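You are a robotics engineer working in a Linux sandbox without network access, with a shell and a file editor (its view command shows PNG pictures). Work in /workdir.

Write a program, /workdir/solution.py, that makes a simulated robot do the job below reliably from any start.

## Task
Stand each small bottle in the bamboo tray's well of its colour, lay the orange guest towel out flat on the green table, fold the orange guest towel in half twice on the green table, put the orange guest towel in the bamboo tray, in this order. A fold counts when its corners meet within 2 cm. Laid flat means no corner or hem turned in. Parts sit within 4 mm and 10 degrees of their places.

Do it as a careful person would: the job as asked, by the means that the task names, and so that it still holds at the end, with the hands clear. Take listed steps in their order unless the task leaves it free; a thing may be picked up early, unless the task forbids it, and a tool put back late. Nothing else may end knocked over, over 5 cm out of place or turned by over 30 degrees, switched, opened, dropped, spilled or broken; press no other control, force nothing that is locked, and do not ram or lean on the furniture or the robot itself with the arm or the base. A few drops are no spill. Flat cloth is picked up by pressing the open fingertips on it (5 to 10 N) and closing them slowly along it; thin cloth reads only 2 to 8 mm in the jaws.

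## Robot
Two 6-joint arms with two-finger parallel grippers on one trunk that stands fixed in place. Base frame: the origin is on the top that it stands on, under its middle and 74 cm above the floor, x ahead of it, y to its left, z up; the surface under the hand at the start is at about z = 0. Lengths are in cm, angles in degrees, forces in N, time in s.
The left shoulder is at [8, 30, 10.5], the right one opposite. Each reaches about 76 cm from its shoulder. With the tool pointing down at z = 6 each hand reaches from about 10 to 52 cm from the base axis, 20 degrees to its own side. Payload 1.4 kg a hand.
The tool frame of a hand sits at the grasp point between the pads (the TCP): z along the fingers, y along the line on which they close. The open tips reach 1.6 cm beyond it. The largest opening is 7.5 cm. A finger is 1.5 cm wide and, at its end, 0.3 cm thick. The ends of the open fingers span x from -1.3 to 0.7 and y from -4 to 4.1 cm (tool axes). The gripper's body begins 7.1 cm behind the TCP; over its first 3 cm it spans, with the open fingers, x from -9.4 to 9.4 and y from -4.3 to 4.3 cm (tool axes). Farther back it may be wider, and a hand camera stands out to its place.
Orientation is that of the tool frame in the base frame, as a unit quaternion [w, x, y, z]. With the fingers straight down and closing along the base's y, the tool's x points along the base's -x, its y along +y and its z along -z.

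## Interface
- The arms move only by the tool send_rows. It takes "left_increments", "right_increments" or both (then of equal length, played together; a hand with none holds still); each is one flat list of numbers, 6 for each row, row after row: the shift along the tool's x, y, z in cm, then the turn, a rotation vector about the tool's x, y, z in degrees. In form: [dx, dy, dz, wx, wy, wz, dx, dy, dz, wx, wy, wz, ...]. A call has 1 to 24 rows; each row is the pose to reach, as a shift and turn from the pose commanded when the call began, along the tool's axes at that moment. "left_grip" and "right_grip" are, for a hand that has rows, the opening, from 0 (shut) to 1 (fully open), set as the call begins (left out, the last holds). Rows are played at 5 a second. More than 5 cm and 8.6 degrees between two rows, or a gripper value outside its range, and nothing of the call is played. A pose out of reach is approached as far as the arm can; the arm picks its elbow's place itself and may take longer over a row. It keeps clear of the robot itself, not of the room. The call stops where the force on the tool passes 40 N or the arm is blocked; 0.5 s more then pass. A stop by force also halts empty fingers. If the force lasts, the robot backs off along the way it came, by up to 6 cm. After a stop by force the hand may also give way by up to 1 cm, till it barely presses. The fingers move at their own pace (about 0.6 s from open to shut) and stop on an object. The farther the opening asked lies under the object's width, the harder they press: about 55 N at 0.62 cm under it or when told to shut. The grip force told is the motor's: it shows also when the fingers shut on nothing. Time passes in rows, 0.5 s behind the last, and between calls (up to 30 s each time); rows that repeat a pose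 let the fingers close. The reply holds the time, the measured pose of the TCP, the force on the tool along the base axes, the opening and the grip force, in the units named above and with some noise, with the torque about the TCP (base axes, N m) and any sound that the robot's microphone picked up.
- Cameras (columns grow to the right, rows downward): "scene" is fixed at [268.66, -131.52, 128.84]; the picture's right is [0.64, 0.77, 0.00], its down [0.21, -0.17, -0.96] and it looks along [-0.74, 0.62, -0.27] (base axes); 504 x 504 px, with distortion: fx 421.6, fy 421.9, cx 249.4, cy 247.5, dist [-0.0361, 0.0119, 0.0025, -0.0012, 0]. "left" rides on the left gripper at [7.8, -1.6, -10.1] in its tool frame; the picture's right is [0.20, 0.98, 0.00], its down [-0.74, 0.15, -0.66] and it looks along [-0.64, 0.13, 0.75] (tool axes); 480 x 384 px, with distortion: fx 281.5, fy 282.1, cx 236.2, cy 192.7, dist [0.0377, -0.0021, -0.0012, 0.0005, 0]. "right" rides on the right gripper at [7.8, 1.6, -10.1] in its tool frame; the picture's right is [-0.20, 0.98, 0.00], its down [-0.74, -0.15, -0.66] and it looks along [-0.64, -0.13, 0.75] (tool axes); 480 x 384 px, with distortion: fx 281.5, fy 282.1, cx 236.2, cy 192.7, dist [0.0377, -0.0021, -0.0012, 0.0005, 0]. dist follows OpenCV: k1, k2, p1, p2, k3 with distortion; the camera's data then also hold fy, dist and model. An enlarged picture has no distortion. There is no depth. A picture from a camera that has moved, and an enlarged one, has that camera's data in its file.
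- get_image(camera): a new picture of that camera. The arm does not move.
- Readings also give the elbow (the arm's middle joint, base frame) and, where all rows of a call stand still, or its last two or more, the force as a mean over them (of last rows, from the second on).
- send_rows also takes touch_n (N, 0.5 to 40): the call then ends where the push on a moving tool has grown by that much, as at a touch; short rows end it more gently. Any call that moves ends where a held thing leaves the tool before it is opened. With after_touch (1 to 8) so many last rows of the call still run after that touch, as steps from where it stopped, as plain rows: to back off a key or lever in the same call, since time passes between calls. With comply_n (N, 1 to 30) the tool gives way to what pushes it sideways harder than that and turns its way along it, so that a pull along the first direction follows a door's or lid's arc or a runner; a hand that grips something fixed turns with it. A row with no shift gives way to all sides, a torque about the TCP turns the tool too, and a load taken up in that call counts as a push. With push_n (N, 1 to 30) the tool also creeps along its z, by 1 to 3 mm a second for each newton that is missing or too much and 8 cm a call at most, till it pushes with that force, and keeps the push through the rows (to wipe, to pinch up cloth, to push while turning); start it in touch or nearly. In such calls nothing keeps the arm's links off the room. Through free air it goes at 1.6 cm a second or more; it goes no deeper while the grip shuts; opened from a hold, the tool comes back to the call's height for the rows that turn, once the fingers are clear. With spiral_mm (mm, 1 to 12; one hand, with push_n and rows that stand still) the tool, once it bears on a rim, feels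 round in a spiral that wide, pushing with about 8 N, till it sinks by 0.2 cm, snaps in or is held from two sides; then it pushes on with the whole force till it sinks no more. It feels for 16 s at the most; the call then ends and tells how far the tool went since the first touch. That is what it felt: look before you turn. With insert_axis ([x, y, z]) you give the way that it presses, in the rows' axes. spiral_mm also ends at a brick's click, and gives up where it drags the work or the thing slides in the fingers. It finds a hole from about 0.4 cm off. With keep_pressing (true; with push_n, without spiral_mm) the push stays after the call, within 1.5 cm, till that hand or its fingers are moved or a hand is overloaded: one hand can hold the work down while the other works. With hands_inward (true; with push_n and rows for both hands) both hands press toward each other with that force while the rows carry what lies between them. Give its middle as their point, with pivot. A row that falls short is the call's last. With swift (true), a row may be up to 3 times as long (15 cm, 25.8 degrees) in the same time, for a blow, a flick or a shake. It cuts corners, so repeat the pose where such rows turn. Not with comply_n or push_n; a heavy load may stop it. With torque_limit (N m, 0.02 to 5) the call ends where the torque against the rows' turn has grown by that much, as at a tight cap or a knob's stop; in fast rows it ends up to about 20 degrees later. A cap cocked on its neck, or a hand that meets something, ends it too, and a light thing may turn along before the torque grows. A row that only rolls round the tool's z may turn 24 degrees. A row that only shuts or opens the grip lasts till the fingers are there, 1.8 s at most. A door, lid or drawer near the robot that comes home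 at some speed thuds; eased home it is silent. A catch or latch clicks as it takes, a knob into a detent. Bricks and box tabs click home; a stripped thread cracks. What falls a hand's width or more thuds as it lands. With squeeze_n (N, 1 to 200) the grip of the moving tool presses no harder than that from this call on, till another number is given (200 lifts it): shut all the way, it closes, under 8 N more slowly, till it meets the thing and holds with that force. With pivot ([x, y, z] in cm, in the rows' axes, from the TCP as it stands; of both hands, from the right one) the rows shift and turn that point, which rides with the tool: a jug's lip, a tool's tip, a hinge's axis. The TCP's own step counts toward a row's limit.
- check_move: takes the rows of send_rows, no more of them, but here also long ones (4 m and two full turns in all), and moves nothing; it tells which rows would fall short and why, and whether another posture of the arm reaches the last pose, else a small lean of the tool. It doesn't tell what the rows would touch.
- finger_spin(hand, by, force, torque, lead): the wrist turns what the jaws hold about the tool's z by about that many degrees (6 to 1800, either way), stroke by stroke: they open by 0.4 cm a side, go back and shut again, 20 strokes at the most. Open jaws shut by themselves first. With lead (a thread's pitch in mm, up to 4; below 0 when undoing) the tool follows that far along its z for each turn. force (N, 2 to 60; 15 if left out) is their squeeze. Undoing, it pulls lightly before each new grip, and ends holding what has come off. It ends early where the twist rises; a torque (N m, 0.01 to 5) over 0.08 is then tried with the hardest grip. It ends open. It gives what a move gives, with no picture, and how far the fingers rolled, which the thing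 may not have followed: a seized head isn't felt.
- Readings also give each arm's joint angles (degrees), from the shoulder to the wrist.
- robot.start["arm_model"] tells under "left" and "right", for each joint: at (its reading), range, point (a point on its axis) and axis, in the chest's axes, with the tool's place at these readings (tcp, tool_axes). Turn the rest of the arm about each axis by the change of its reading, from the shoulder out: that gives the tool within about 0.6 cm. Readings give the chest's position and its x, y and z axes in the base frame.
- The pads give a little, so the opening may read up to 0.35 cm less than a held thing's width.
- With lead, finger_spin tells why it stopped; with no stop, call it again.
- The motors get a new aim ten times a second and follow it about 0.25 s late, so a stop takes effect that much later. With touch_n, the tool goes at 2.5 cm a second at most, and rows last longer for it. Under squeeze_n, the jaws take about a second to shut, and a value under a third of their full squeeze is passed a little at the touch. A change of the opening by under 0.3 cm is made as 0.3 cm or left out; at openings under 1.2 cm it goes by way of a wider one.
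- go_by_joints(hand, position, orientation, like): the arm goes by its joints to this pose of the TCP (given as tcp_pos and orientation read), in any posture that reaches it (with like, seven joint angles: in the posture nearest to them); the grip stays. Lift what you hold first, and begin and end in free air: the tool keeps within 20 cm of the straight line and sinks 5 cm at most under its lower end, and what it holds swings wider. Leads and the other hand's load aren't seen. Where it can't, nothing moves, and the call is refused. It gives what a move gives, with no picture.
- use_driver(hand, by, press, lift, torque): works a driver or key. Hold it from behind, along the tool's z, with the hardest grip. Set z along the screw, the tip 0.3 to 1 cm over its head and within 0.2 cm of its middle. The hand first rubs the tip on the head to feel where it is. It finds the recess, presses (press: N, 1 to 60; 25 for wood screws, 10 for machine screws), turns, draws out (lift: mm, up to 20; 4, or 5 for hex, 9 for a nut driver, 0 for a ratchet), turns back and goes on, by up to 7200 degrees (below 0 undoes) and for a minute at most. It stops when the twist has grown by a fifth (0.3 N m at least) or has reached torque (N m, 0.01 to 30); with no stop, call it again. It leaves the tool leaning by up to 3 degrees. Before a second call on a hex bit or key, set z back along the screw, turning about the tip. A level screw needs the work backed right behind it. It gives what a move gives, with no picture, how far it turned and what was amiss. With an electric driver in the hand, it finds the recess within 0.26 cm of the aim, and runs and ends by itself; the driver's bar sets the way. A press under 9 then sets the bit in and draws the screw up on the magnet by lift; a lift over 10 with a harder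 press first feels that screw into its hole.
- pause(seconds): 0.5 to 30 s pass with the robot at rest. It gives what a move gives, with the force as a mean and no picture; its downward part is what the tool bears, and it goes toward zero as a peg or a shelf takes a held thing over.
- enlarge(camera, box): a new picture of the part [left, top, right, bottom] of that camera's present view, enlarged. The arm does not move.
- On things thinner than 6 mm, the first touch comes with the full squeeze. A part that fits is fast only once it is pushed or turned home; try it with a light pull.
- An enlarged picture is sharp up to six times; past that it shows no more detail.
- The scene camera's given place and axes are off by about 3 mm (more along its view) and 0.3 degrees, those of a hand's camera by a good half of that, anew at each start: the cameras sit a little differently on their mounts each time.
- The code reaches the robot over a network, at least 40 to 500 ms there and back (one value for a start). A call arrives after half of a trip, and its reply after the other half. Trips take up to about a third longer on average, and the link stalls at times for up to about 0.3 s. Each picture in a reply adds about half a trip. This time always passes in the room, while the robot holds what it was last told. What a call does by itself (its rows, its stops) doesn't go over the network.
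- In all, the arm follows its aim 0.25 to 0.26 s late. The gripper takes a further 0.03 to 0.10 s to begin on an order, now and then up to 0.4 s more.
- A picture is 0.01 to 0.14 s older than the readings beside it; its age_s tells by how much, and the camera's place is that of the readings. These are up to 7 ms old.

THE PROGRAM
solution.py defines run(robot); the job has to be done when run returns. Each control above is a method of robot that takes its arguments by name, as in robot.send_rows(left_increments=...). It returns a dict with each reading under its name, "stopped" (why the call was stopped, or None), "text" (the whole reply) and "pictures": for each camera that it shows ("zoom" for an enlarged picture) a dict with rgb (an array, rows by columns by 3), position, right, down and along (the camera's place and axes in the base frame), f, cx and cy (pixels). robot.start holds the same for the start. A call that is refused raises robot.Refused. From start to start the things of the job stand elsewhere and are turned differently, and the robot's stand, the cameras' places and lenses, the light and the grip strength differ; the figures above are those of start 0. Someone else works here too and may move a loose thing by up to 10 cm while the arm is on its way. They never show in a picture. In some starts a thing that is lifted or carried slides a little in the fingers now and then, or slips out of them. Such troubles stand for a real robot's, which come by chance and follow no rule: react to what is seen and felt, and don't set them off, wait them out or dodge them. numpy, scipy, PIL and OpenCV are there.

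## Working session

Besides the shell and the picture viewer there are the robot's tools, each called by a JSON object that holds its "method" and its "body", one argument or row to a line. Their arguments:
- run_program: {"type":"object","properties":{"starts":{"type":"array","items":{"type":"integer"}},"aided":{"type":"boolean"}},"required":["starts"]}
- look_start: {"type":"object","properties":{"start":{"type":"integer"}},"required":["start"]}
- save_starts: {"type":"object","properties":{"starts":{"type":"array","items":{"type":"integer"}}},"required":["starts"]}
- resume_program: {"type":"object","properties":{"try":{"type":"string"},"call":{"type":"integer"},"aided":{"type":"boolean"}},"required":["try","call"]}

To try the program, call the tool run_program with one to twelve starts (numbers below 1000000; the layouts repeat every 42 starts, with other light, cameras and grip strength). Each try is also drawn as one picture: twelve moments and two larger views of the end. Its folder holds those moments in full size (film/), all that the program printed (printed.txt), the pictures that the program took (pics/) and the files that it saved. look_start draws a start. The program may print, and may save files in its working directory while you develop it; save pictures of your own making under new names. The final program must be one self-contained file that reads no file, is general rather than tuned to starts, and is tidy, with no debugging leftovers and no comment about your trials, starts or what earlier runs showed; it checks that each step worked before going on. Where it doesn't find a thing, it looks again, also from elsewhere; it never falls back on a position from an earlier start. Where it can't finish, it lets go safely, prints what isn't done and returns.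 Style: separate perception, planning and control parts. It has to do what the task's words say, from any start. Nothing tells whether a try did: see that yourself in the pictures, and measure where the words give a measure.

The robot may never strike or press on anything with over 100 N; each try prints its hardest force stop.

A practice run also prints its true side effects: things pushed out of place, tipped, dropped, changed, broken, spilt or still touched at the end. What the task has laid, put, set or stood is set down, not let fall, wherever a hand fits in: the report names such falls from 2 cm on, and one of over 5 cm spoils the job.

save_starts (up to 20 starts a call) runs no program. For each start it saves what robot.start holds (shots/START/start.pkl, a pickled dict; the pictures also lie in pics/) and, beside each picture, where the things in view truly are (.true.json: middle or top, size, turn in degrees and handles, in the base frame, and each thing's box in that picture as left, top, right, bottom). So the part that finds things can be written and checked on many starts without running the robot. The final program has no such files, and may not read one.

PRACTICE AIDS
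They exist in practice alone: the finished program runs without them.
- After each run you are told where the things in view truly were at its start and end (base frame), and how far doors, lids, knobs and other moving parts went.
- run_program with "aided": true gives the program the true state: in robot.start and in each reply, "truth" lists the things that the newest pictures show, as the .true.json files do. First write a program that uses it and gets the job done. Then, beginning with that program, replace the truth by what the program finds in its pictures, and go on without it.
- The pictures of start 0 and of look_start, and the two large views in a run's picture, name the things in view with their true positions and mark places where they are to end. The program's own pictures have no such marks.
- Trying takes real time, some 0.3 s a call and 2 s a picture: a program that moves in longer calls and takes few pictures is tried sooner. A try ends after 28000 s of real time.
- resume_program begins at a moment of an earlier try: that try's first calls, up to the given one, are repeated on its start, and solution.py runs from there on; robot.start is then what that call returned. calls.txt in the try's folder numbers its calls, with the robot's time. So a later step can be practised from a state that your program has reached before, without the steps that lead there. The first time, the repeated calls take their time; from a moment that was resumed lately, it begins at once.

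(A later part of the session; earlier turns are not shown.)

```bash
cd /workdir && cat build.sh && wc -l src/*.py && ls runs | tail -30 && cat runs/072_start74/printed.txt | head -120
```

```text
#!/bin/bash
# build.sh [dev files...] : concatenates the sources (and dev files) into solution.py
cd /workdir; cat src/[0-9]*.py "$@" > solution.py; python3 -c "import ast;ast.parse(open('solution.py').read())"
   348 src/10_geometry.py
   313 src/20_perception.py
   103 src/22_map.py
   148 src/24_outline.py
    99 src/30_planning.py
   130 src/32_plan_bottles.py
   347 src/34_plan_towel.py
   116 src/40_control.py
    74 src/45_skills.py
   175 src/50_survey.py
   242 src/55_bottles.py
   421 src/60_towel.py
    19 src/70_main.py
  2535 total
065_start65
065_start66
065_start67
065_start69
065_start72
065_start75
065_start76
065_start77
065_start78
065_start80
065_start82
065_start83
066_start51
067_start51
068_start51
069_start51
070_start51
071_start51
072_start47
072_start48
072_start51
072_start52
072_start54
072_start55
072_start57
072_start60
072_start61
072_start63
072_start70
072_start74
site [ 35. -21.] 15
  c2+4 c0+9 w 0.29 0.38 span 32.4 n108 t247 S0>0 0.43
  c2+6 c1+2 w 0.84 0.27 span 18.3STOPPED 128 stopped in row 12 (left hand): the arm was blocked (hand on something outside); the comman
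Trying again: a hand with the towel was stopped on its way.
STOPPED 133 stopped in row 4 (left hand): the force on the tool passed its limit at 40 N (the readings
 n157 t368 S0>0 0.47
  c3+13 c0+2 w 0.25 0.29 span 11.4Trying again: a hand with the towel was stopped on its way.
STOPPED 179 stopped in row 1 (left hand): the force on the tool passed its limit at 40 N (the readings
 n205 t483 S0>0 0.65
  c2+2 c1+2 w 0.38 0.32 span 24.6STOPPED 228 stopped in row 9 (left hand): the force on the tool passed its limit at 42 N (the readings
Trying again: a hand with the towel was stopped on its way.
STOPPED 229 stopped in row 6 (left hand): the force on the tool passed its limit at 48 N (the readings
STOPPED 230 stopped in row 4 (left hand): the force on the tool changed by as much as was asked; the c
 n255 t591 S0>0 0.69
  c3+1 c0+2 w 0.23 0.25 span 24.2STOPPED 278 stopped in row 15 (left hand): the force on the tool passed its limit at 40 N (the reading
Trying again: a hand with the towel was stopped on its way.
STOPPED 280 stopped in row 2 (left hand): the force on the tool passed its limit at 51 N (the readings
STOPPED 281 stopped in row 4 (left hand): the force on the tool changed by as much as was asked; the c
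 n307 t708 S0>0 0.86
  c2+0 c1+0 w 0.25 0.29 span 25.4STOPPED 332 stopped in row 15 (left hand): the force on the tool passed its limit at 49 N (the reading
Trying again: a hand with the towel was stopped on its way.
STOPPED 333 stopped in row 6 (left hand): the force on the tool passed its limit at 45 N (the readings
STOPPED 335 stopped in row 3 (left hand): the force on the tool passed its limit at 41 N (the readings
 n356 t817 S0>0 0.83
  c3+1 c0+2 w 0.25 0.23 span 25.6STOPPED 381 stopped in row 15 (left hand): the force on the tool passed its limit at 53 N (the reading
Trying again: a hand with the towel was stopped on its way.
STOPPED 382 stopped in row 6 (left hand): the force on the tool passed its limit at 53 N (the readings
STOPPED 383 stopped in row 4 (left hand): the force on the tool passed its limit at 42 N (the readings
 n402 t921 S0>0 0.81
  SHAKE  c2+7 w 0.34 STOPPED 419 stopped in row 15 (right hand): the force on the tool passed its limit at 40 N (the readin
Trying again: a hand with the towel was stopped on its way.
 n445 t1020 S0>0 0.35
  c2+10 c1+2 w 0.59 0.42 span 31.2STOPPED 475 stopped in row 17 (right hand): the force on the tool passed its limit at 45 N (the readin
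Trying again: a hand with the towel was stopped on its way.
STOPPED 477 stopped in row 4 (right hand): the arm was blocked (upper arm on something outside); the c
 n502 t1162 S0>0 0.53
  c2+11 c1+1 w 0.0 0.29 Trying again: the pinch did not take the towel.
 n536 t1232 S0>0 0.55
  c2+10 c1+1 w 0.0 0.29 Trying again: the pinch did not take the towel.
 n570 t1302 S0>0 0.57
  c1+12 c1+1 w 0.0 0.8 Trying again: the pinch did not take the towel.
 n600 t1378 S0>0 0.59
  c2+9 c1+2 STOPPED 605 stopped in row 7 (left hand): the force on the tool passed its limit at 49 N (the readings
Trying again: something is in the way of the towel.
 n620 t1423 S0>0 0.59
  c1+13 c1+1 w 0.0 0.57 Trying again: the pinch did not take the towel.
 n651 t1500 S0>0 0.6
  c2+11 c1+1 w 0.0 0.44 Trying again: the pinch did not take the towel.
 n688 t1585 S0>0 0.62
  SHAKE  c1+6 w 0.42  n729 t1678 S0>0 0.39
MB 425
FAILED 729 Setback('the towel does not come to lie as it should') ['run:2733', 'run:2278']
```

```bash
cd /workdir && cat src/60_towel.py src/70_main.py
```

```text
class ClothSkills:
    """Looking at the towel, pinching it, carrying it and letting it go."""

    def __init__(self, skills, scene):
        self.skills, self.scene = skills, scene
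        self.outline = None
        self.held, self.twists = {}, {}

    def clearance(self, hand, neighbour=None):
        arm, blocks = self.skills.arms[hand], self.scene.blocks()
        return lambda joints: arm.clearance(joints, blocks, neighbour, PINCH_OPENING, floor=-1.5)

    def holds(self, hand):
        return 0.12 < self.skills.width(hand) < 3.0

    def tips(self, hand):
        return fingertips(*self.skills.pose(hand))

    def span(self):
        return norm(self.tips("left") - self.tips("right"))

    def views_of(self, hand, targets, count):
        """Steep views from different places that together show the points, each if they can twice."""
        skills = self.skills
        joints, shown, fineness = skills.viewpoints(hand, at_height(targets, 0), (30, 52), 60)
        places = skills.arms[hand].camera(joints)[0]
        worth = shown * np.sqrt(np.maximum(fineness, 0)) * unit(places[:, None] - at_height(targets, 0))[..., 2] ** 2
        views, seen, apart = [], np.zeros(len(targets)), np.ones(len(joints))
        while len(views) < count and shown.any():
            best = (worth @ 0.1 ** seen * apart / np.sum(0.1 ** seen) - joint_distance(joints, skills.joints(hand)) / 2000).argmax()
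            views.append(skills.view_from(hand, joints[best]))
            seen, apart = seen + shown[best], np.minimum(apart, 0.3 + norm(places - places[best]) / 25)
        return views

    def look(self, targets, layers=1):
        """Takes the towel's outline round some points, with more views of any stretch of it that was hidden."""
        hand, views = nearest_hand(targets.mean(axis=0)), []
        self.skills.park(OTHER[hand])
        for count in (2, 1, 1, 1):
            views += self.views_of(hand, targets, count)
            self.outline = Outline(views, self.scene.table, layers)
            hidden = self.outline.border[self.outline.is_hidden]
            if len(hidden) < 10:
                break
            targets = (hidden[::5, None] + 4 * direction(np.arange(0, 360, 90))).reshape(-1, 2)
        self.skills.park(hand)
        return self.outline

    def shift_seen(self, hand, point, guess=np.zeros(2), reach=2.0, edges=None):
        """How far the border round a point, or a corner with these edges, has moved, if this hand's camera shows it."""
        view = self.skills.snap(hand)
        if view.sample(view.lit, at_height(self.outline.border_near(point) + guess, TOWEL_THICKNESS)).mean() < 0.6:
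            return guess
        later = Outline([view], self.scene.table, self.outline.layers)
        shift = self.outline.shift_to(later, point, guess, reach)
        return shift if edges is None else later.crossing(point + shift, edges) - point

    def plan(self, choices):
        """The best pinches and postures for some hands, while any other hand is parked."""
        bodies = {hand: None if OTHER[hand] in choices else self.skills.arms[OTHER[hand]].all_spheres(parked(OTHER[hand])) for hand in choices}
        return plan_pinches(self.skills.arms, choices, {hand: self.clearance(hand, bodies[hand]) for hand in choices})

    def approach(self, grips, exact):
        """Brings the open hands above their (pinch, posture) grips; gives the poses that a last look calls for."""
        skills = self.skills
        if grips is None:
            raise Setback("the hands can't get at the towel")
        poses = {hand: skills.arms[hand].pose(joints) for hand, (_, joints) in grips.items()}
        hovers = {hand: hovering(skills.arms[hand], joints) for hand, (_, joints) in grips.items()}
        for hand in sorted(poses, key=lambda hand: (skills.gap(hand, hovers[hand]) < 3, -norm(poses[hand][0] - skills.arms[hand].base))):
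            skills.travel(hand, hovers[hand], grips[hand][0].opening)
        for hand, (pinch, _) in grips.items():
            try:
                shift = pinch.inward * (self.shift_seen(hand, pinch.point) @ pinch.inward)
                poses[hand] = poses[hand][0] + at_height(shift, 0), poses[hand][1]
            except Setback:
                if exact:
                    raise
        return poses

    def take(self, grips, exact=True):
        """Presses the open fingertips down, closes them along the cloth and lifts it a little."""
        skills, poses = self.skills, self.approach(grips, exact)
        if not skills.glide({hand: [(place + 4 * UP, axes), (place + 1.6 * UP, axes)] for hand, (place, axes) in poses.items()}, 2.0):
            raise Setback("something is in the way of the towel")
        skills.glide({hand: [(place + 1.0 * UP, axes)] for hand, (place, axes) in poses.items()}, SLOW)
        down = unit(np.sum([-UP @ axes for _, axes in poses.values()], axis=0))
        self.held = {hand: pinch for hand, (pinch, _) in grips.items()}
        rows = 8 + int(3 * max(pinch.floor for pinch in self.held.values()))
        pressing = {"push_n": min(pinch.push for pinch in self.held.values()), "insert_axis": down.tolist()}
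        skills.hold_still(poses, rows, **pressing)
        self.shut(pressing)
        skills.shift(dict.fromkeys(poses, 2.5 * UP))
        self.twists = self.twists_of(grips)
        if not all(self.holds(hand) and skills.width(hand) > 0.3 * (pinch.layers > 1) for hand, pinch in self.held.items()):
            raise Setback("the pinch did not take the towel")

    def shut(self, pressing):
        """A top pinch closes step by step; across several layers the hand follows the jaws, or they would drag the top one."""
        skills = self.skills
        for hand, pinch in self.held.items():
            if isinstance(pinch, TopPinch):
                for opening in np.linspace(pinch.opening, 0, 6)[1:]:
                    skills.set_jaws({hand: opening}, 2, **pressing)
            elif pinch.layers > 1 or isinstance(pinch, LayerPinch):
                openings = np.linspace(pinch.opening, 0.5 * pinch.layers, 4)
                for before, after in zip(openings, openings[1:]):
                    skills.shift({hand: at_height(pinch.inward * (before - after) / 2, 0)}, grips={hand: after if after > openings[-1] else 0})
        skills.set_jaws(dict.fromkeys(self.held, 0), 4)

    @staticmethod
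    def line(tips):
        return heading(tips["left"] - tips["right"]) if len(tips) == 2 else 0.0

    def twists_of(self, grips):
        """Each hand's yaw against the line between the hands."""
        line = self.line({hand: pinch.point for hand, (pinch, _) in grips.items()})
        return {hand: yaw_and_slant(self.skills.arms[hand].pose(joints)[1])[0] - line for hand, (_, joints) in grips.items()}

    def plan_way(self, starts, ways, twists):
        """Joint paths that take the fingertips through waypoints; two hands also turn with the line between them."""
        skills, hands = self.skills, list(ways)
        arms = [skills.arms[hand] for hand in hands]
        keys = np.stack([[[*fingertips(*arm.pose(starts[arm.hand])), 0], *with_turns(ways[arm.hand])] for arm in arms], axis=1)
        counts = 1 + (norm(np.diff(keys[..., :3], axis=0)).max(axis=1) / 3).astype(int)
        steps = np.concatenate([keys[:1]] + [np.linspace(a, b, count + 1)[1:] for a, b, count in zip(keys, keys[1:], counts)])
        tips = steps[..., :3]
        yaws = np.reshape(self.line(dict(zip(hands, tips.swapaxes(0, 1)))), (-1, 1)) + steps[..., 3] + [twists[hand] for hand in hands]

        def gaps(joints):
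            bodies = {hand: arm.all_spheres(joints[..., i, :], PINCH_OPENING) for i, (hand, arm) in enumerate(zip(hands, arms))}
            return np.stack([self.clearance(hand, bodies.get(OTHER[hand], skills.body(OTHER[hand])))(joints[..., i, :])
                             for i, hand in enumerate(hands)], -1)

        paths = plan_carrying(arms, [starts[hand] for hand in hands], tips, yaws, gaps)
        if Arm.joint_margin(paths[1:]).min() < -1 or np.abs(np.diff(paths, axis=0)).max() > 40 or gaps(paths).min() < min(gaps(paths[0]).min() - 0.3, 0):
            raise Setback("there is no clear way for the hands with the towel")
        return dict(zip(hands, paths.swapaxes(0, 1)))

    def carry(self, ways, pace=3.0, checked=True):
        arrived = self.skills.follow(self.plan_way({hand: self.skills.joints(hand) for hand in ways}, ways, self.twists), pace)
        self.twists = {hand: self.twists[hand] + with_turns(way)[-1, 3] for hand, way in ways.items()}
        if checked and not all(map(self.holds, ways)):
            raise Setback("the towel has slipped from the fingers")
        if not arrived:
            raise Setback("a hand with the towel was stopped on its way")

    def let_go(self, away):
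        """Opens the jaws and draws the fingers away from the edge that they held, so that it falls flat."""
        skills, held, self.held = self.skills, self.held, {}
        skills.set_jaws({hand: pinch.opening for hand, pinch in held.items()}, 3)
        places = {hand: skills.pose(hand)[0] + at_height(1.5 * away, 1.0) for hand in held}
        skills.glide({hand: [(place, None), (place + 1.5 * UP, None)] for hand, place in places.items()}, 2.5)
        skills.withdraw()


class TowelWork(ClothSkills):
    """Spreads the towel, folds it and puts it in the tray."""

    def __init__(self, skills, scene):
        super().__init__(skills, scene)
        self.site = self.expected = None
        self.far_end_smooth, self.drawn_in, self.hangings, self.missed = False, False, 0, []

    def run(self):
        """Takes the step that is due, and after each looks how far the work has got."""
        steps, stage, stalls = (self.spread, self.halve, self.quarter, self.stow), 0, 0
        persist(self.prepare, 3, self.skills.withdraw)
        for _ in range(TOWEL_MOVES):
            try:
                if not (stage > 1 and stalls < min(stage, 3) and self.even_out(stage, LAYER_GAP + 0.15 * stalls)):
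                    if stage == len(steps):
                        return
                    steps[stage]()
            except Setback as setback:
                print(f"Trying again: {setback}.")
                persist(self.free_hands, 2)
            reached = persist(lambda: self.review(stage), 3, self.search)
            stalls = stalls + 1 if reached == stage else 0
            stage = reached if stalls <= 2 * stage else 0
        raise Setback("the towel does not come to lie as it should")

    def prepare(self):
        views = self.scene.map_middle()
        self.site = plan_site(self.skills.arms.values(), self.scene.table)
        self.look(Outline(views, self.scene.table).border[::15])

    def search(self):
        """Finds the towel where it was not expected."""
        self.skills.withdraw()
        place, layers = self.expected
        self.expected = Outline(self.scene.scan(), self.scene.table, layers).sheet(place.yaw), layers

    def review(self, stage):
        """The stage reached after a step: the next one or the same one, or else, after a second look, the very first."""
        place, layers = self.expected
        targets = place.point(*np.mgrid[-1:1:9j, -1:1:5j].reshape(2, -1) * (place.size[:, None] / 2 + 2))
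        for _ in range(2 if stage else 1):
            targets = self.look(targets, layers).border[::15]
            for reached in (stage + 1, stage):
                if 1 <= reached <= 4 and self.has_reached(reached):
                    return reached
        return 0

    def sheet(self):
        return self.outline.sheet(self.expected[0].yaw)

    def has_reached(self, stage):
        border = self.outline.border
        if stage == 1:
            return self.sheet().measures(*SHEET_SIZES[1], 1.4) and self.scene.table.clutter.side_distance(border).min() > -1
        if stage == 4:
            return self.sheet().measures(*SHEET_SIZES[3], 2.5) and self.scene.tray.bed_distance(border).max() < 1
        return self.sheet().measures(*SHEET_SIZES[stage], 2.0)

    def abreast(self, frame, span, stages):
        """Waypoints for the holding hands side by side, from (ahead, height) in a frame."""
        return {hand: [frame.point(ahead, SIDE[hand] * span / 2, z) for ahead, z in stages] for hand in self.held}

    def plan_pair(self, left, right):
        wanted = across(unit(left.tip - right.tip))
        return self.plan({hand: list(corner_pinches(corner, wanted, 0.8 * min(self.misses_at(corner.tip), 2)))
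                          for hand, corner in (("left", left), ("right", right))})

    def misses_at(self, place):
        return sum(norm(place - point) < 3.5 for point in self.missed)

    def rank_pairs(self):
        """Pairs of corners with their costs, first those most like the ends of a short edge, by choice where the towel lies smooth."""
        def cost_of(pair):
            tips = np.array([corner.tip for corner in pair])
            nearness = self.site.local(self.outline.border)[:, 0].max() - self.site.local(tips)[:, 0].mean()
            return pair_cost(*pair) + self.skills.random.uniform() + 1.5 * sum(map(self.misses_at, tips)) + self.far_end_smooth * min(nearness / 8, 3)

        pairs = [pair for pair in itertools.combinations(self.outline.corners[:9], 2) if norm(pair[0].tip - pair[1].tip) > 12]
        return sorted(((cost_of(pair), pair) for pair in pairs), key=lambda entry: entry[0])

    def choose_grips(self, ranking):
        """The cost of the best pair that the hands can take, and the grips for it or None."""
        best, least = (np.inf, None), WORST_PAIR
        for cost, pair in ranking:
            for left, right in (pair, pair[::-1]):
                if cost < least and left.tip[1] > right.tip[1] - 10 and self.scene.table.inside([left.tip, right.tip]).min() > 1.2:
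                    grips, effort = self.plan_pair(left, right)
                    if cost + effort / 15 < least:
                        best, least = (cost, grips), cost + effort / 15
        return best

    def tension(self):
        self.skills.hold_still(HANDS, 2)
        return (self.skills.force("right") - self.skills.force("left"))[:2] @ across(direction(self.site.yaw))

    def stretch(self):
        """Hangs the towel up and draws the hands apart till its top edge is taut; gives their span."""
        span = min(self.span(), TOWEL_WIDTH - 7)
        ways = self.abreast(self.site, span, [HANGING])
        middle = np.mean([self.tips(hand) for hand in HANDS], axis=0)
        lifted = {hand: at_height(middle + (self.tips(hand) - middle) * span / self.span(), 15) for hand in HANDS}
        self.carry({hand: [lifted[hand], *ways[hand]] for hand in HANDS})
        slack = self.tension()
        while span < WIDEST_SPAN:
            span += 1.5
            self.carry(self.abreast(self.site, span, [HANGING]), 1.0)
            if self.tension() > slack + 7:
                break
        return self.span() - 1.0

    def lay(self, layings):
        """Lets the hanging towel down in the first of some (frame, span, stages) ways that the arms can go."""
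        starts = {hand: self.skills.joints(hand) for hand in self.held}
        for frame, span, stages in layings:
            try:
                self.plan_way(starts, self.abreast(frame, span, stages), self.twists)
            except Setback:
                continue
            self.carry(self.abreast(frame, span, stages[:1]), 1.5)
            self.skills.hold_still(self.held, 4)
            self.carry(self.abreast(frame, span, stages[1:]), 2.5)
            self.far_end_smooth = frame is self.site and len(self.held) == 2
            return self.let_go(-direction(frame.yaw))
        raise Setback("there is no way to lay the towel down")

    def spread(self):
        """Hangs the towel from two corners and lays it down again, or first gets such corners within reach."""
        self.expected = ideal_sheet(self.site.centre, self.site.yaw, SHEET_SIZES[1]), 1
        doubled = self.outline.area < 0.58 * TOWEL_LENGTH * TOWEL_WIDTH and self.sheet().raggedness < 1.8
        ranking = [] if doubled or self.hangings >= SHAKE_EVERY else self.rank_pairs()
        cost, grips = self.choose_grips(ranking)
        better = [pair for rating, pair in ranking[:2] if rating < cost - 2 and pair_cost(*pair) < GOOD_PAIR and not self.drawn_in]
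        self.drawn_in = bool(better)
        if any(self.draw_in(pair) for pair in better):
            return
        if grips is None:
            return self.shake_out()
        self.hangings += 1
        self.seize(grips)
        self.lay(plan_layings(self.site, self.stretch()))

    def draw_in(self, pair):
        """Drags the towel by its top till two corners lie in easy reach; False if that can't be done."""
        middle = (pair[0].tip + pair[1].tip) / 2
        pull = self.site.point(9, 0)[:2] - middle
        pinch = TopPinch(middle + 13 * unit(pull), -unit(pull))
        return norm(pull) > 5 and self.outline.outside(pinch.point) < -3 and self.tow(pinch, with_turns([at_height(pinch.point + pull, 3)]))

    def seize(self, grips):
        """Pinches the crumpled towel, and notes where that fails till a pinch has held."""
        try:
            self.take(grips, exact=False)
        except Setback:
            self.missed += [pinch.point for hand, (pinch, _) in grips.items() if not self.holds(hand)]
            raise
        self.far_end_smooth, self.missed = False, []

    def shake_out(self):
        """Hangs the towel from its top layer alone, which opens any fold, and drags it down onto the site."""
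        pinches = [(pinch, cost + 30 * self.misses_at(pinch.point)) for pinch, cost in top_pinches(self.outline)]
        grips = min((self.plan({hand: pinches}) for hand in HANDS), key=lambda plan: plan[1])[0]
        if grips is None:
            raise Setback("the hands can't get at the towel")
        self.seize(grips)
        self.hangings = 0
        self.carry({hand: [at_height(self.tips(hand), 15), *way] for hand, way in self.abreast(self.site, 4, [HANGING]).items()})
        self.lay(plan_layings(self.site, 4))

    def free_hands(self):
        """Lowers what is still held onto the site, lets it go and draws both arms back."""
        skills = self.skills
        if any(self.holds(hand) and self.tips(hand)[2] > 5 for hand in self.held):
            tips = np.mean([self.tips(hand) for hand in self.held], axis=0)
            stages = [(np.clip(self.site.local(tips)[0], -12, 12), min(tips[2], 35)), (-14, 2)]
            try:
                self.carry(self.abreast(self.site, 22, stages), 2.5, checked=False)
            except Setback:
                skills.glide({hand: [(at_height(skills.pose(hand)[0], 5), None)] for hand in self.held}, SLOW, touch_n=20)
        if self.held:
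            self.let_go(-direction(self.site.yaw))
        skills.withdraw()

    def rehearse(self, pinches, *legs):
        """Grips for some pinches, or None if the arms can't go on from there through the legs' waypoints."""
        grips = self.plan({hand: [(pinch, 0)] for hand, pinch in pinches.items()})[0]
        if grips is None:
            return None
        starts, twists = {hand: joints for hand, (_, joints) in grips.items()}, self.twists_of(grips)
        try:
            for ways in ({hand: [at_height(pinch.point, pinch.floor + 2.5)] for hand, pinch in pinches.items()}, *legs):
                starts = {hand: path[-1] for hand, path in self.plan_way(starts, ways, twists).items()}
                twists = {hand: twists[hand] + with_turns(way)[-1, 3] for hand, way in ways.items()}
        except Setback:
            return None
        return grips

    def fold(self, sheet, fold, grips):
        """Turns the pinched edge over; before it lands, each hand looks where its goal has got to."""
        self.take(grips)
        self.carry(fold.waypoints()[0], 2.0)
        if fold.pull:
            corners = {hand: (sheet.corners[1, SIDE[hand]], sheet.edges((1, SIDE[hand]))) for hand in HANDS}
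            shifts = {hand: self.shift_seen(hand, tip, -fold.pull * fold.way, 6.0, edges) for hand, (tip, edges) in corners.items()}
        else:
            shifts = {hand: fold.way * (self.shift_seen(hand, fold.goals[hand], reach=2.5) @ fold.way) for hand in HANDS}
        self.carry(fold.waypoints(shifts)[1], 1.5)
        self.let_go(fold.way)

    def tow(self, pinch, way):
        """Pulls the towel along with whichever hand can go the whole way; False if neither can."""
        for hand in HANDS:
            grips = self.rehearse({hand: pinch}, {hand: way})
            if grips is not None:
                self.take(grips)
                self.carry({hand: way}, 1.5)
                self.let_go(-direction(heading(pinch.inward) + way[-1][3]))
                return True
        return False

    def even_out(self, stage, limit):
        """Draws the top layer's corner out to the others; False if it is near enough or out of reach."""
        sheet = self.sheet()
        plan = plan_evening(self.outline, sheet, TRAY_FLOOR * (stage == 4), limit)
        self.expected = sheet, self.outline.layers
        return plan is not None and self.tow(*plan)

    def halve(self):
        """The corners are pinched aslant, which keeps the wrists apart and the cameras off the arms."""
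        sheet = self.sheet()
        for spare, twists in itertools.product((0, 4), FOLD_TWISTS):
            fold = plan_first_fold(self.skills.arms, sheet, dict(zip(HANDS, twists)), spare)
            grips = self.rehearse_fold(fold)
            if grips is not None:
                self.expected = ideal_sheet(sheet.point(TOWEL_LENGTH / 4 - fold.pull, 0)[:2], sheet.yaw, SHEET_SIZES[2]), 2
                return self.fold(sheet, fold, grips)
        raise Setback("the hands can't fold the towel where it lies")

    def rehearse_fold(self, fold):
        return self.rehearse(fold.pinches, *fold.waypoints())

    def quarter(self):
        """Folds the halved towel again, or first swings it round to where that is easier."""
        sheet, table = self.sheet(), self.scene.table
        fold = plan_second_fold(sheet)
        grips, tried = self.rehearse_fold(fold), []
        for cost, pinch, way, place in plan_turnings(sheet, table):
            if len(tried) > 15 or grips is not None and cost > awkwardness(sheet, table) - 2:
                break
            if all(norm(place.centre - other.centre) + abs(place.yaw - other.yaw) / 4 > 2 for other in tried):
                tried.append(place)
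                self.expected = ideal_sheet(place.centre, place.yaw, SHEET_SIZES[2]), 2
                if self.rehearse_fold(plan_second_fold(self.expected[0])) is not None and self.tow(pinch, way):
                    return
        self.expected = ideal_sheet(sheet.point(0, -sheet.size[1] / 4)[:2], sheet.yaw, SHEET_SIZES[3]), 4
        self.fold(sheet, fold, grips)

    def stow(self):
        self.scene.find_tray()
        sheet, tray = self.sheet(), self.scene.tray
        self.expected = ideal_sheet(tray.bed, heading(tray.along), SHEET_SIZES[3]), 4
        if not self.tow(*plan_stowing(sheet, tray)):
            raise Setback("neither hand can take the towel to the tray")


def run(robot):
    skills = Skills(robot)
    scene = Scene(skills)
    bottles, towel = BottleWork(skills, scene), TowelWork(skills, scene)
    steps = [("finding the wells and the bottles", lambda: persist(scene.survey, 3), skills.withdraw),
             ("standing the bottles in their wells", bottles.run, bottles.free_hands),
             ("laying the towel flat, folding it and putting it in the tray", towel.run, towel.free_hands),
             ("the last check of the bottles", bottles.run, bottles.free_hands)]
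    for index, (_, step, let_go) in enumerate(steps):
        try:
            step()
        except Setback as setback:
            with contextlib.suppress(Setback):
                let_go()
            print(f"Giving up: {setback}. Not done: " + "; ".join(name for name, _, _ in steps[index:]) + ".")
            return
    print("Done: the bottles stand in their wells and the folded towel lies in the tray.")
```

```bash
cd /workdir && ls runs/072_start74 runs/072_start74/film; sed -n 1,140p runs/072_start74/calls.txt | cut -c1-150 | tail -60; cat exp/e20.py exp/tw.py
```

```text
runs/072_start74:
calls.txt
film
film.png
log.pkl
pics
printed.txt
solution.py
state.pkl
trace.pkl

runs/072_start74/film:
00_0s.png
01_48s.png
02_97s.png
03_143s.png
04_247s.png
05_383s.png
06_591s.png
07_773s.png
08_960s.png
09_1124s.png
10_1383s.png
11_1678s.png
81 181.8 s send_rows
82 183.5 s send_rows
83 189.7 s send_rows
84 191.4 s send_rows
85 193.3 s send_rows
86 195.2 s send_rows
87 199.2 s send_rows
88 201.1 s send_rows
89 205.8 s send_rows
90 207.4 s send_rows
91 211.3 s send_rows
92 212.4 s send_rows
93 212.8 s get_image
94 215.4 s send_rows
95 216.5 s send_rows
96 216.9 s get_image
97 222.2 s send_rows
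98 226.7 s send_rows
99 227.8 s send_rows
100 228.2 s get_image
101 231.7 s send_rows
102 232.8 s send_rows
103 233.2 s get_image
104 236.6 s send_rows
105 237.7 s send_rows
106 238.1 s get_image
107 243.1 s send_rows
108 247.1 s send_rows
109 252.4 s send_rows
110 257.4 s send_rows
111 257.8 s get_image
112 258.7 s get_image
113 261.4 s send_rows
114 263.0 s send_rows
115 265.5 s send_rows
116 272.1 s send_rows
117 273.8 s send_rows
118 276.9 s send_rows
119 280.8 s send_rows
120 282.1 s send_rows
121 284.1 s send_rows
122 285.4 s send_rows
123 287.3 s send_rows
124 288.6 s send_rows
125 293.7 s send_rows
126 295.4 s send_rows
127 300.2 s send_rows
128 303.5 s send_rows
129 305.4 s send_rows
130 307.6 s send_rows
131 309.1 s send_rows
132 310.4 s send_rows
133 312.6 s send_rows
134 314.4 s send_rows
135 316.1 s send_rows
136 320.9 s send_rows
137 325.5 s send_rows
138 327.1 s send_rows
139 328.6 s send_rows
140 330.2 s send_rows
TOWEL_MOVES=16
@guarded
def run(robot):
    k,sc,d,W=wboot(robot);trace_spread(robot,W,d);trace_gap()
    try: W.run();print('DONE')
    finally: print('MB',peak())

import glob
A=np.array
CALS=pickle.load(open('/workdir/cals.pkl','rb'));CAL={n:v[0] for n,v in CALS.items()}
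def boot(robot,n=None):
    """Skills, Scene, Dev with a calibration saved earlier for the same start"""
    if n is None: n=which(robot)
    k,sc=restore(robot,CAL[n]);d=Dev(robot,k);d.n=n
    return k,sc,d
def over(k,h,c,dist=(38,55),spread=(22,15)):
    T=at_height(A(c)[:2]+np.mgrid[-1:2,-1:2].reshape(2,-1).T*spread,0)
    J,shown,f=k.viewpoints(h,T,dist,55)
    return k.view_from(h,J[(shown.sum(1)+f.min(1)*2-joint_distance(J,k.joints(h))/300).argmax()])
def grab(k,d,T,opening=3.5,push=7,look=False):
    """T: hand -> (xy, yaw)"""
    P={}
    for h,(p,yaw) in T.items():
        arm=k.arms[h];q=arm.reach(at_height(p,3.0),tool_axes(yaw));R=arm.pose(q)[1]
        if k.pose(h)[0][2]>9 and norm(k.pose(h)[0][:2]-p[:2])>8: k.travel(h,arm.reach(at_height(p,HOVER),R),opening)
        P[h]=(p,R)
    d.pinch(P,opening,push,look,above=5)
def draw(o,name,marks=(),site=None):
    c=o.border.mean(0);g=plane_grid(c,32,.125,.3)[::-1,::-1]
    best=max(o.views,key=lambda v:v.sample(v.mask('towel'),at_height(FINE_CELLS[o.mask][::50],.3)).sum())
    im=np.ascontiguousarray((np.clip(best.sample(best.image,g),0,1)*255).astype(np.uint8))
    px=lambda p:np.round(np.stack([(c[1]+32-A(p)[...,1])*8,(c[0]+32-A(p)[...,0])*8],-1)).astype(np.int32)
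    for p in px(o.border[::3]):
        if 0<=p.min() and p.max()<513: im[p[1],p[0]]=(0,0,255)
    for q in o.corners[:8]:
        cv2.circle(im,tuple(px(q.tip).tolist()),4,(255,255,255),1);cv2.putText(im,f'{q.doubt:.1f} {q.runs[0]:.0f}/{q.runs[1]:.0f}',tuple((px(q.tip)+[5,-4]).tolist()),0,.4,(255,255,255),1)
    for i,p in enumerate(marks): cv2.putText(im,str(i),tuple((px(p)+[-4,4]).tolist()),0,.45,(0,0,0),2)
    if site: cv2.polylines(im,[px(site.point(A([22,22,-22,-22]),A([14.5,-14.5,-14.5,14.5])))],True,(0,255,255),1)
    os.makedirs('pics',exist_ok=True);cv2.imwrite(f'pics/o_{name}.png',im[...,::-1])
def corners(robot):
    for o in robot.truth or []:
        if 'towel' in o['name']: return A(o['own_corners']),o
    return np.zeros((4,3)),dict(lies_open=0,top_z=0)
def show(robot,W,tag):
    C,o=corners(robot);draw(W.outline,f'{robot.n:03d}_{tag}',C,W.site)
    print(tag,'n',robot.n,'C',C.tolist(),'open',o['lies_open'],'top',o['top_z'],'area',round(W.outline.area),flush=True);return C
SITES={17:(A([36.,0]),0),14:(A([36,-5.]),0),3:(A([36.,0]),0),8:(A([36.,-1]),0),1:(A([36.,-2]),3),26:(A([35.,-4]),0),32:(A([39.,-18]),-3),39:(A([35.,15]),0)}
def wboot(robot,n=None):
    k,sc,d=boot(robot,n);W=TowelWork(k,sc);sc.bottles.update({c+'2':Bottle(at_height(w,TRAY_FLOOR),UP) for c,w in sc.tray.wells.items()});sc.bottles.update({o['name']:Bottle(at_height(o['centre'],.4),UP) for o in d.truth or [] if 'bottle' in o['name']});W.site=Site(*SITES.get(d.n,SITES[17]));return k,sc,d,W
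def nearest(o,p): return min(o.corners,key=lambda c:norm(c.tip-A(p)[:2]))
def both(d): [d.pic(h) for h in HANDS]

def sheet_line(W,yaw=None):
    S=W.outline.sheet(W.site.yaw if yaw is None else yaw);print('  sheet',S.centre,round(S.yaw,1),S.size,[(c.tip.round(1).tolist(),round(float(c.doubt),1)) for c in S.corners.values()],'rag',round(S.raggedness,1),flush=True);return S
def trace_work(W,d,zoom=True,pics=False,cy=None):
    """prints after takes, carries and releases"""
    k=W.skills
    def wrapm(name,after):
        f=getattr(W,name)
        def g(*a,**kw):
            r=None
            try: r=f(*a,**kw);return r
            finally: after(r)
        setattr(W,name,g)
    def st(tag): print(' ',tag,d.r.n,*(f"{h[0]} {W.tips(h).round(1)} w{k.width(h)}" for h in W.held),flush=True)
    def tw(tag):
        if zoom: d.towel('   '+tag,c=(34,W.site.centre[1] if cy is None else cy,6),half=24)
    def shut(r):
        st('shut')
        if pics:[d.pic(h) for h in W.held]
    wrapm('shut',shut);wrapm('shift_seen',lambda r:print('  shift',r));wrapm('tension',lambda r:print('  T',round(W.span(),1),np.round(r,1),end=''))
    if zoom: wrapm('carry',lambda r:(st('carry'),tw('')))
    wrapm('let_go',lambda r:tw('open'))

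def hook(W,name,after,before=None):
    f=getattr(W,name)
    def g(*a,**kw):
        if before: before(*a,**kw)
        r=f(*a,**kw);after(r);return r
    setattr(W,name,g)
def trace_spread(robot,W,d,verbose=False):
    k=W.skills;st={'C':np.zeros((4,3)),'stage':0}
    def looked(o):
        C,t=corners(robot);st['C']=C;st['open']=t['lies_open'];draw(W.outline,f'{robot.n:03d}',C,W.site)
    def reviewed(stage):
        C=st['C'];o=W.outline;S=W.sheet();was=st['stage']
        print(f" n{robot.n} t{k.readings['clock']:.0f} S{was}>{stage} {st['open']}",end='')
        if was or st['open']>.9: print(f" sz {S.size.round(1)} rag {S.raggedness:.1f}",end='')
        if was:
            L=S.local(C);two=W.expected[1]==2;i=np.argsort(C[:,2]+10*(L[:,1]>0)*two);D=norm(C[:,None,:2]-C[:,:2]);E=W.expected[0]
            off=L[i[[1,3]]]-L[i[[0,2]]] if two else L[i[1:]]-L[i[0]]
            print(f' at {S.centre.round()} {S.yaw:.0f} off',*('(%.1f %.1f)'%tuple(p) for p in off),'d',np.sort(D,1)[:,1].max().round(1) if two else D.max().round(1),end='')
            d.zoom(c=(*S.centre,2),half=17)
        print(flush=True)
    def chosen(G):
        print(' ',*(f"c{norm(st['C'][:,:2]-p.point).argmin()}+{norm(st['C'][:,:2]-p.point).min():.0f}" for h,(p,q) in G.items()),end=' ')
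    def stretched(span):
        print(f'span {span:.1f}',end='')
        if verbose: d.zoom(c=(42,W.site.centre[1],22),half=32)
    def folded(sheet,fold,grips):
        print(f'  fold {fold.pull:.0f}',end=' ')
    hook(W,'look',looked);hook(W,'review',reviewed,lambda stage:st.update(stage=stage));hook(W,'seize',lambda r:0,chosen);hook(W,'stretch',stretched);hook(W,'fold',lambda r:0,folded)
    hook(W,'draw_in',lambda r:print(' DRAW',r,end=''));hook(W,'shake_out',lambda r:0,lambda:print('  SHAKE',end=''))
    hook(W,'prepare',lambda r:print('site',W.site.centre,W.site.yaw));hook(W,'shut',lambda r:print('w',*(k.width(h) for h in W.held),end=' '))

def which(robot):
    k=robot.start.get('pictures',{}).get('scene') or robot.get_image(camera='scene')['pictures']['scene']
    return min(CALS,key=lambda n:norm(CALS[n][1]-k['position']))
def snapper(robot,W,d,S):
    def snap(tag,hands=None):
        hands=list(W.held) if hands is None else hands
        C,_=corners(robot);c=np.mean([W.tips(h) for h in hands],0) if hands else C.mean(0)
        d.zoom(c=at_height(c,max(c[2]-8,3)),half=22);C,o=corners(robot)
        f=lambda P:' '.join('(%.1f %.1f %.1f)'%(*S.local(p),p[2]) for p in P)
        print(f'   {tag} {robot.n} C',f(C),'|',f([W.tips(h) for h in hands]),'d %.1f'%norm(C[:,None,:2]-C[:,:2]).max(),o['lies_open'],flush=True)
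    return snap
def top_view(W,d,hand='left'):
    W.expected=ideal_sheet(W.scene.tray.bed,heading(W.scene.tray.along),SHEET_SIZES[3]),4
    W.review(3)
def trace_gap():
    old=Outline.top_edge
    def top_edge(*a):
        r=old(*a);print('  gap %.1f'%r[2],end=' ');return r
    Outline.top_edge=top_edge
def peak():
    import resource;return resource.getrusage(resource.RUSAGE_SELF).ru_maxrss//1024
```

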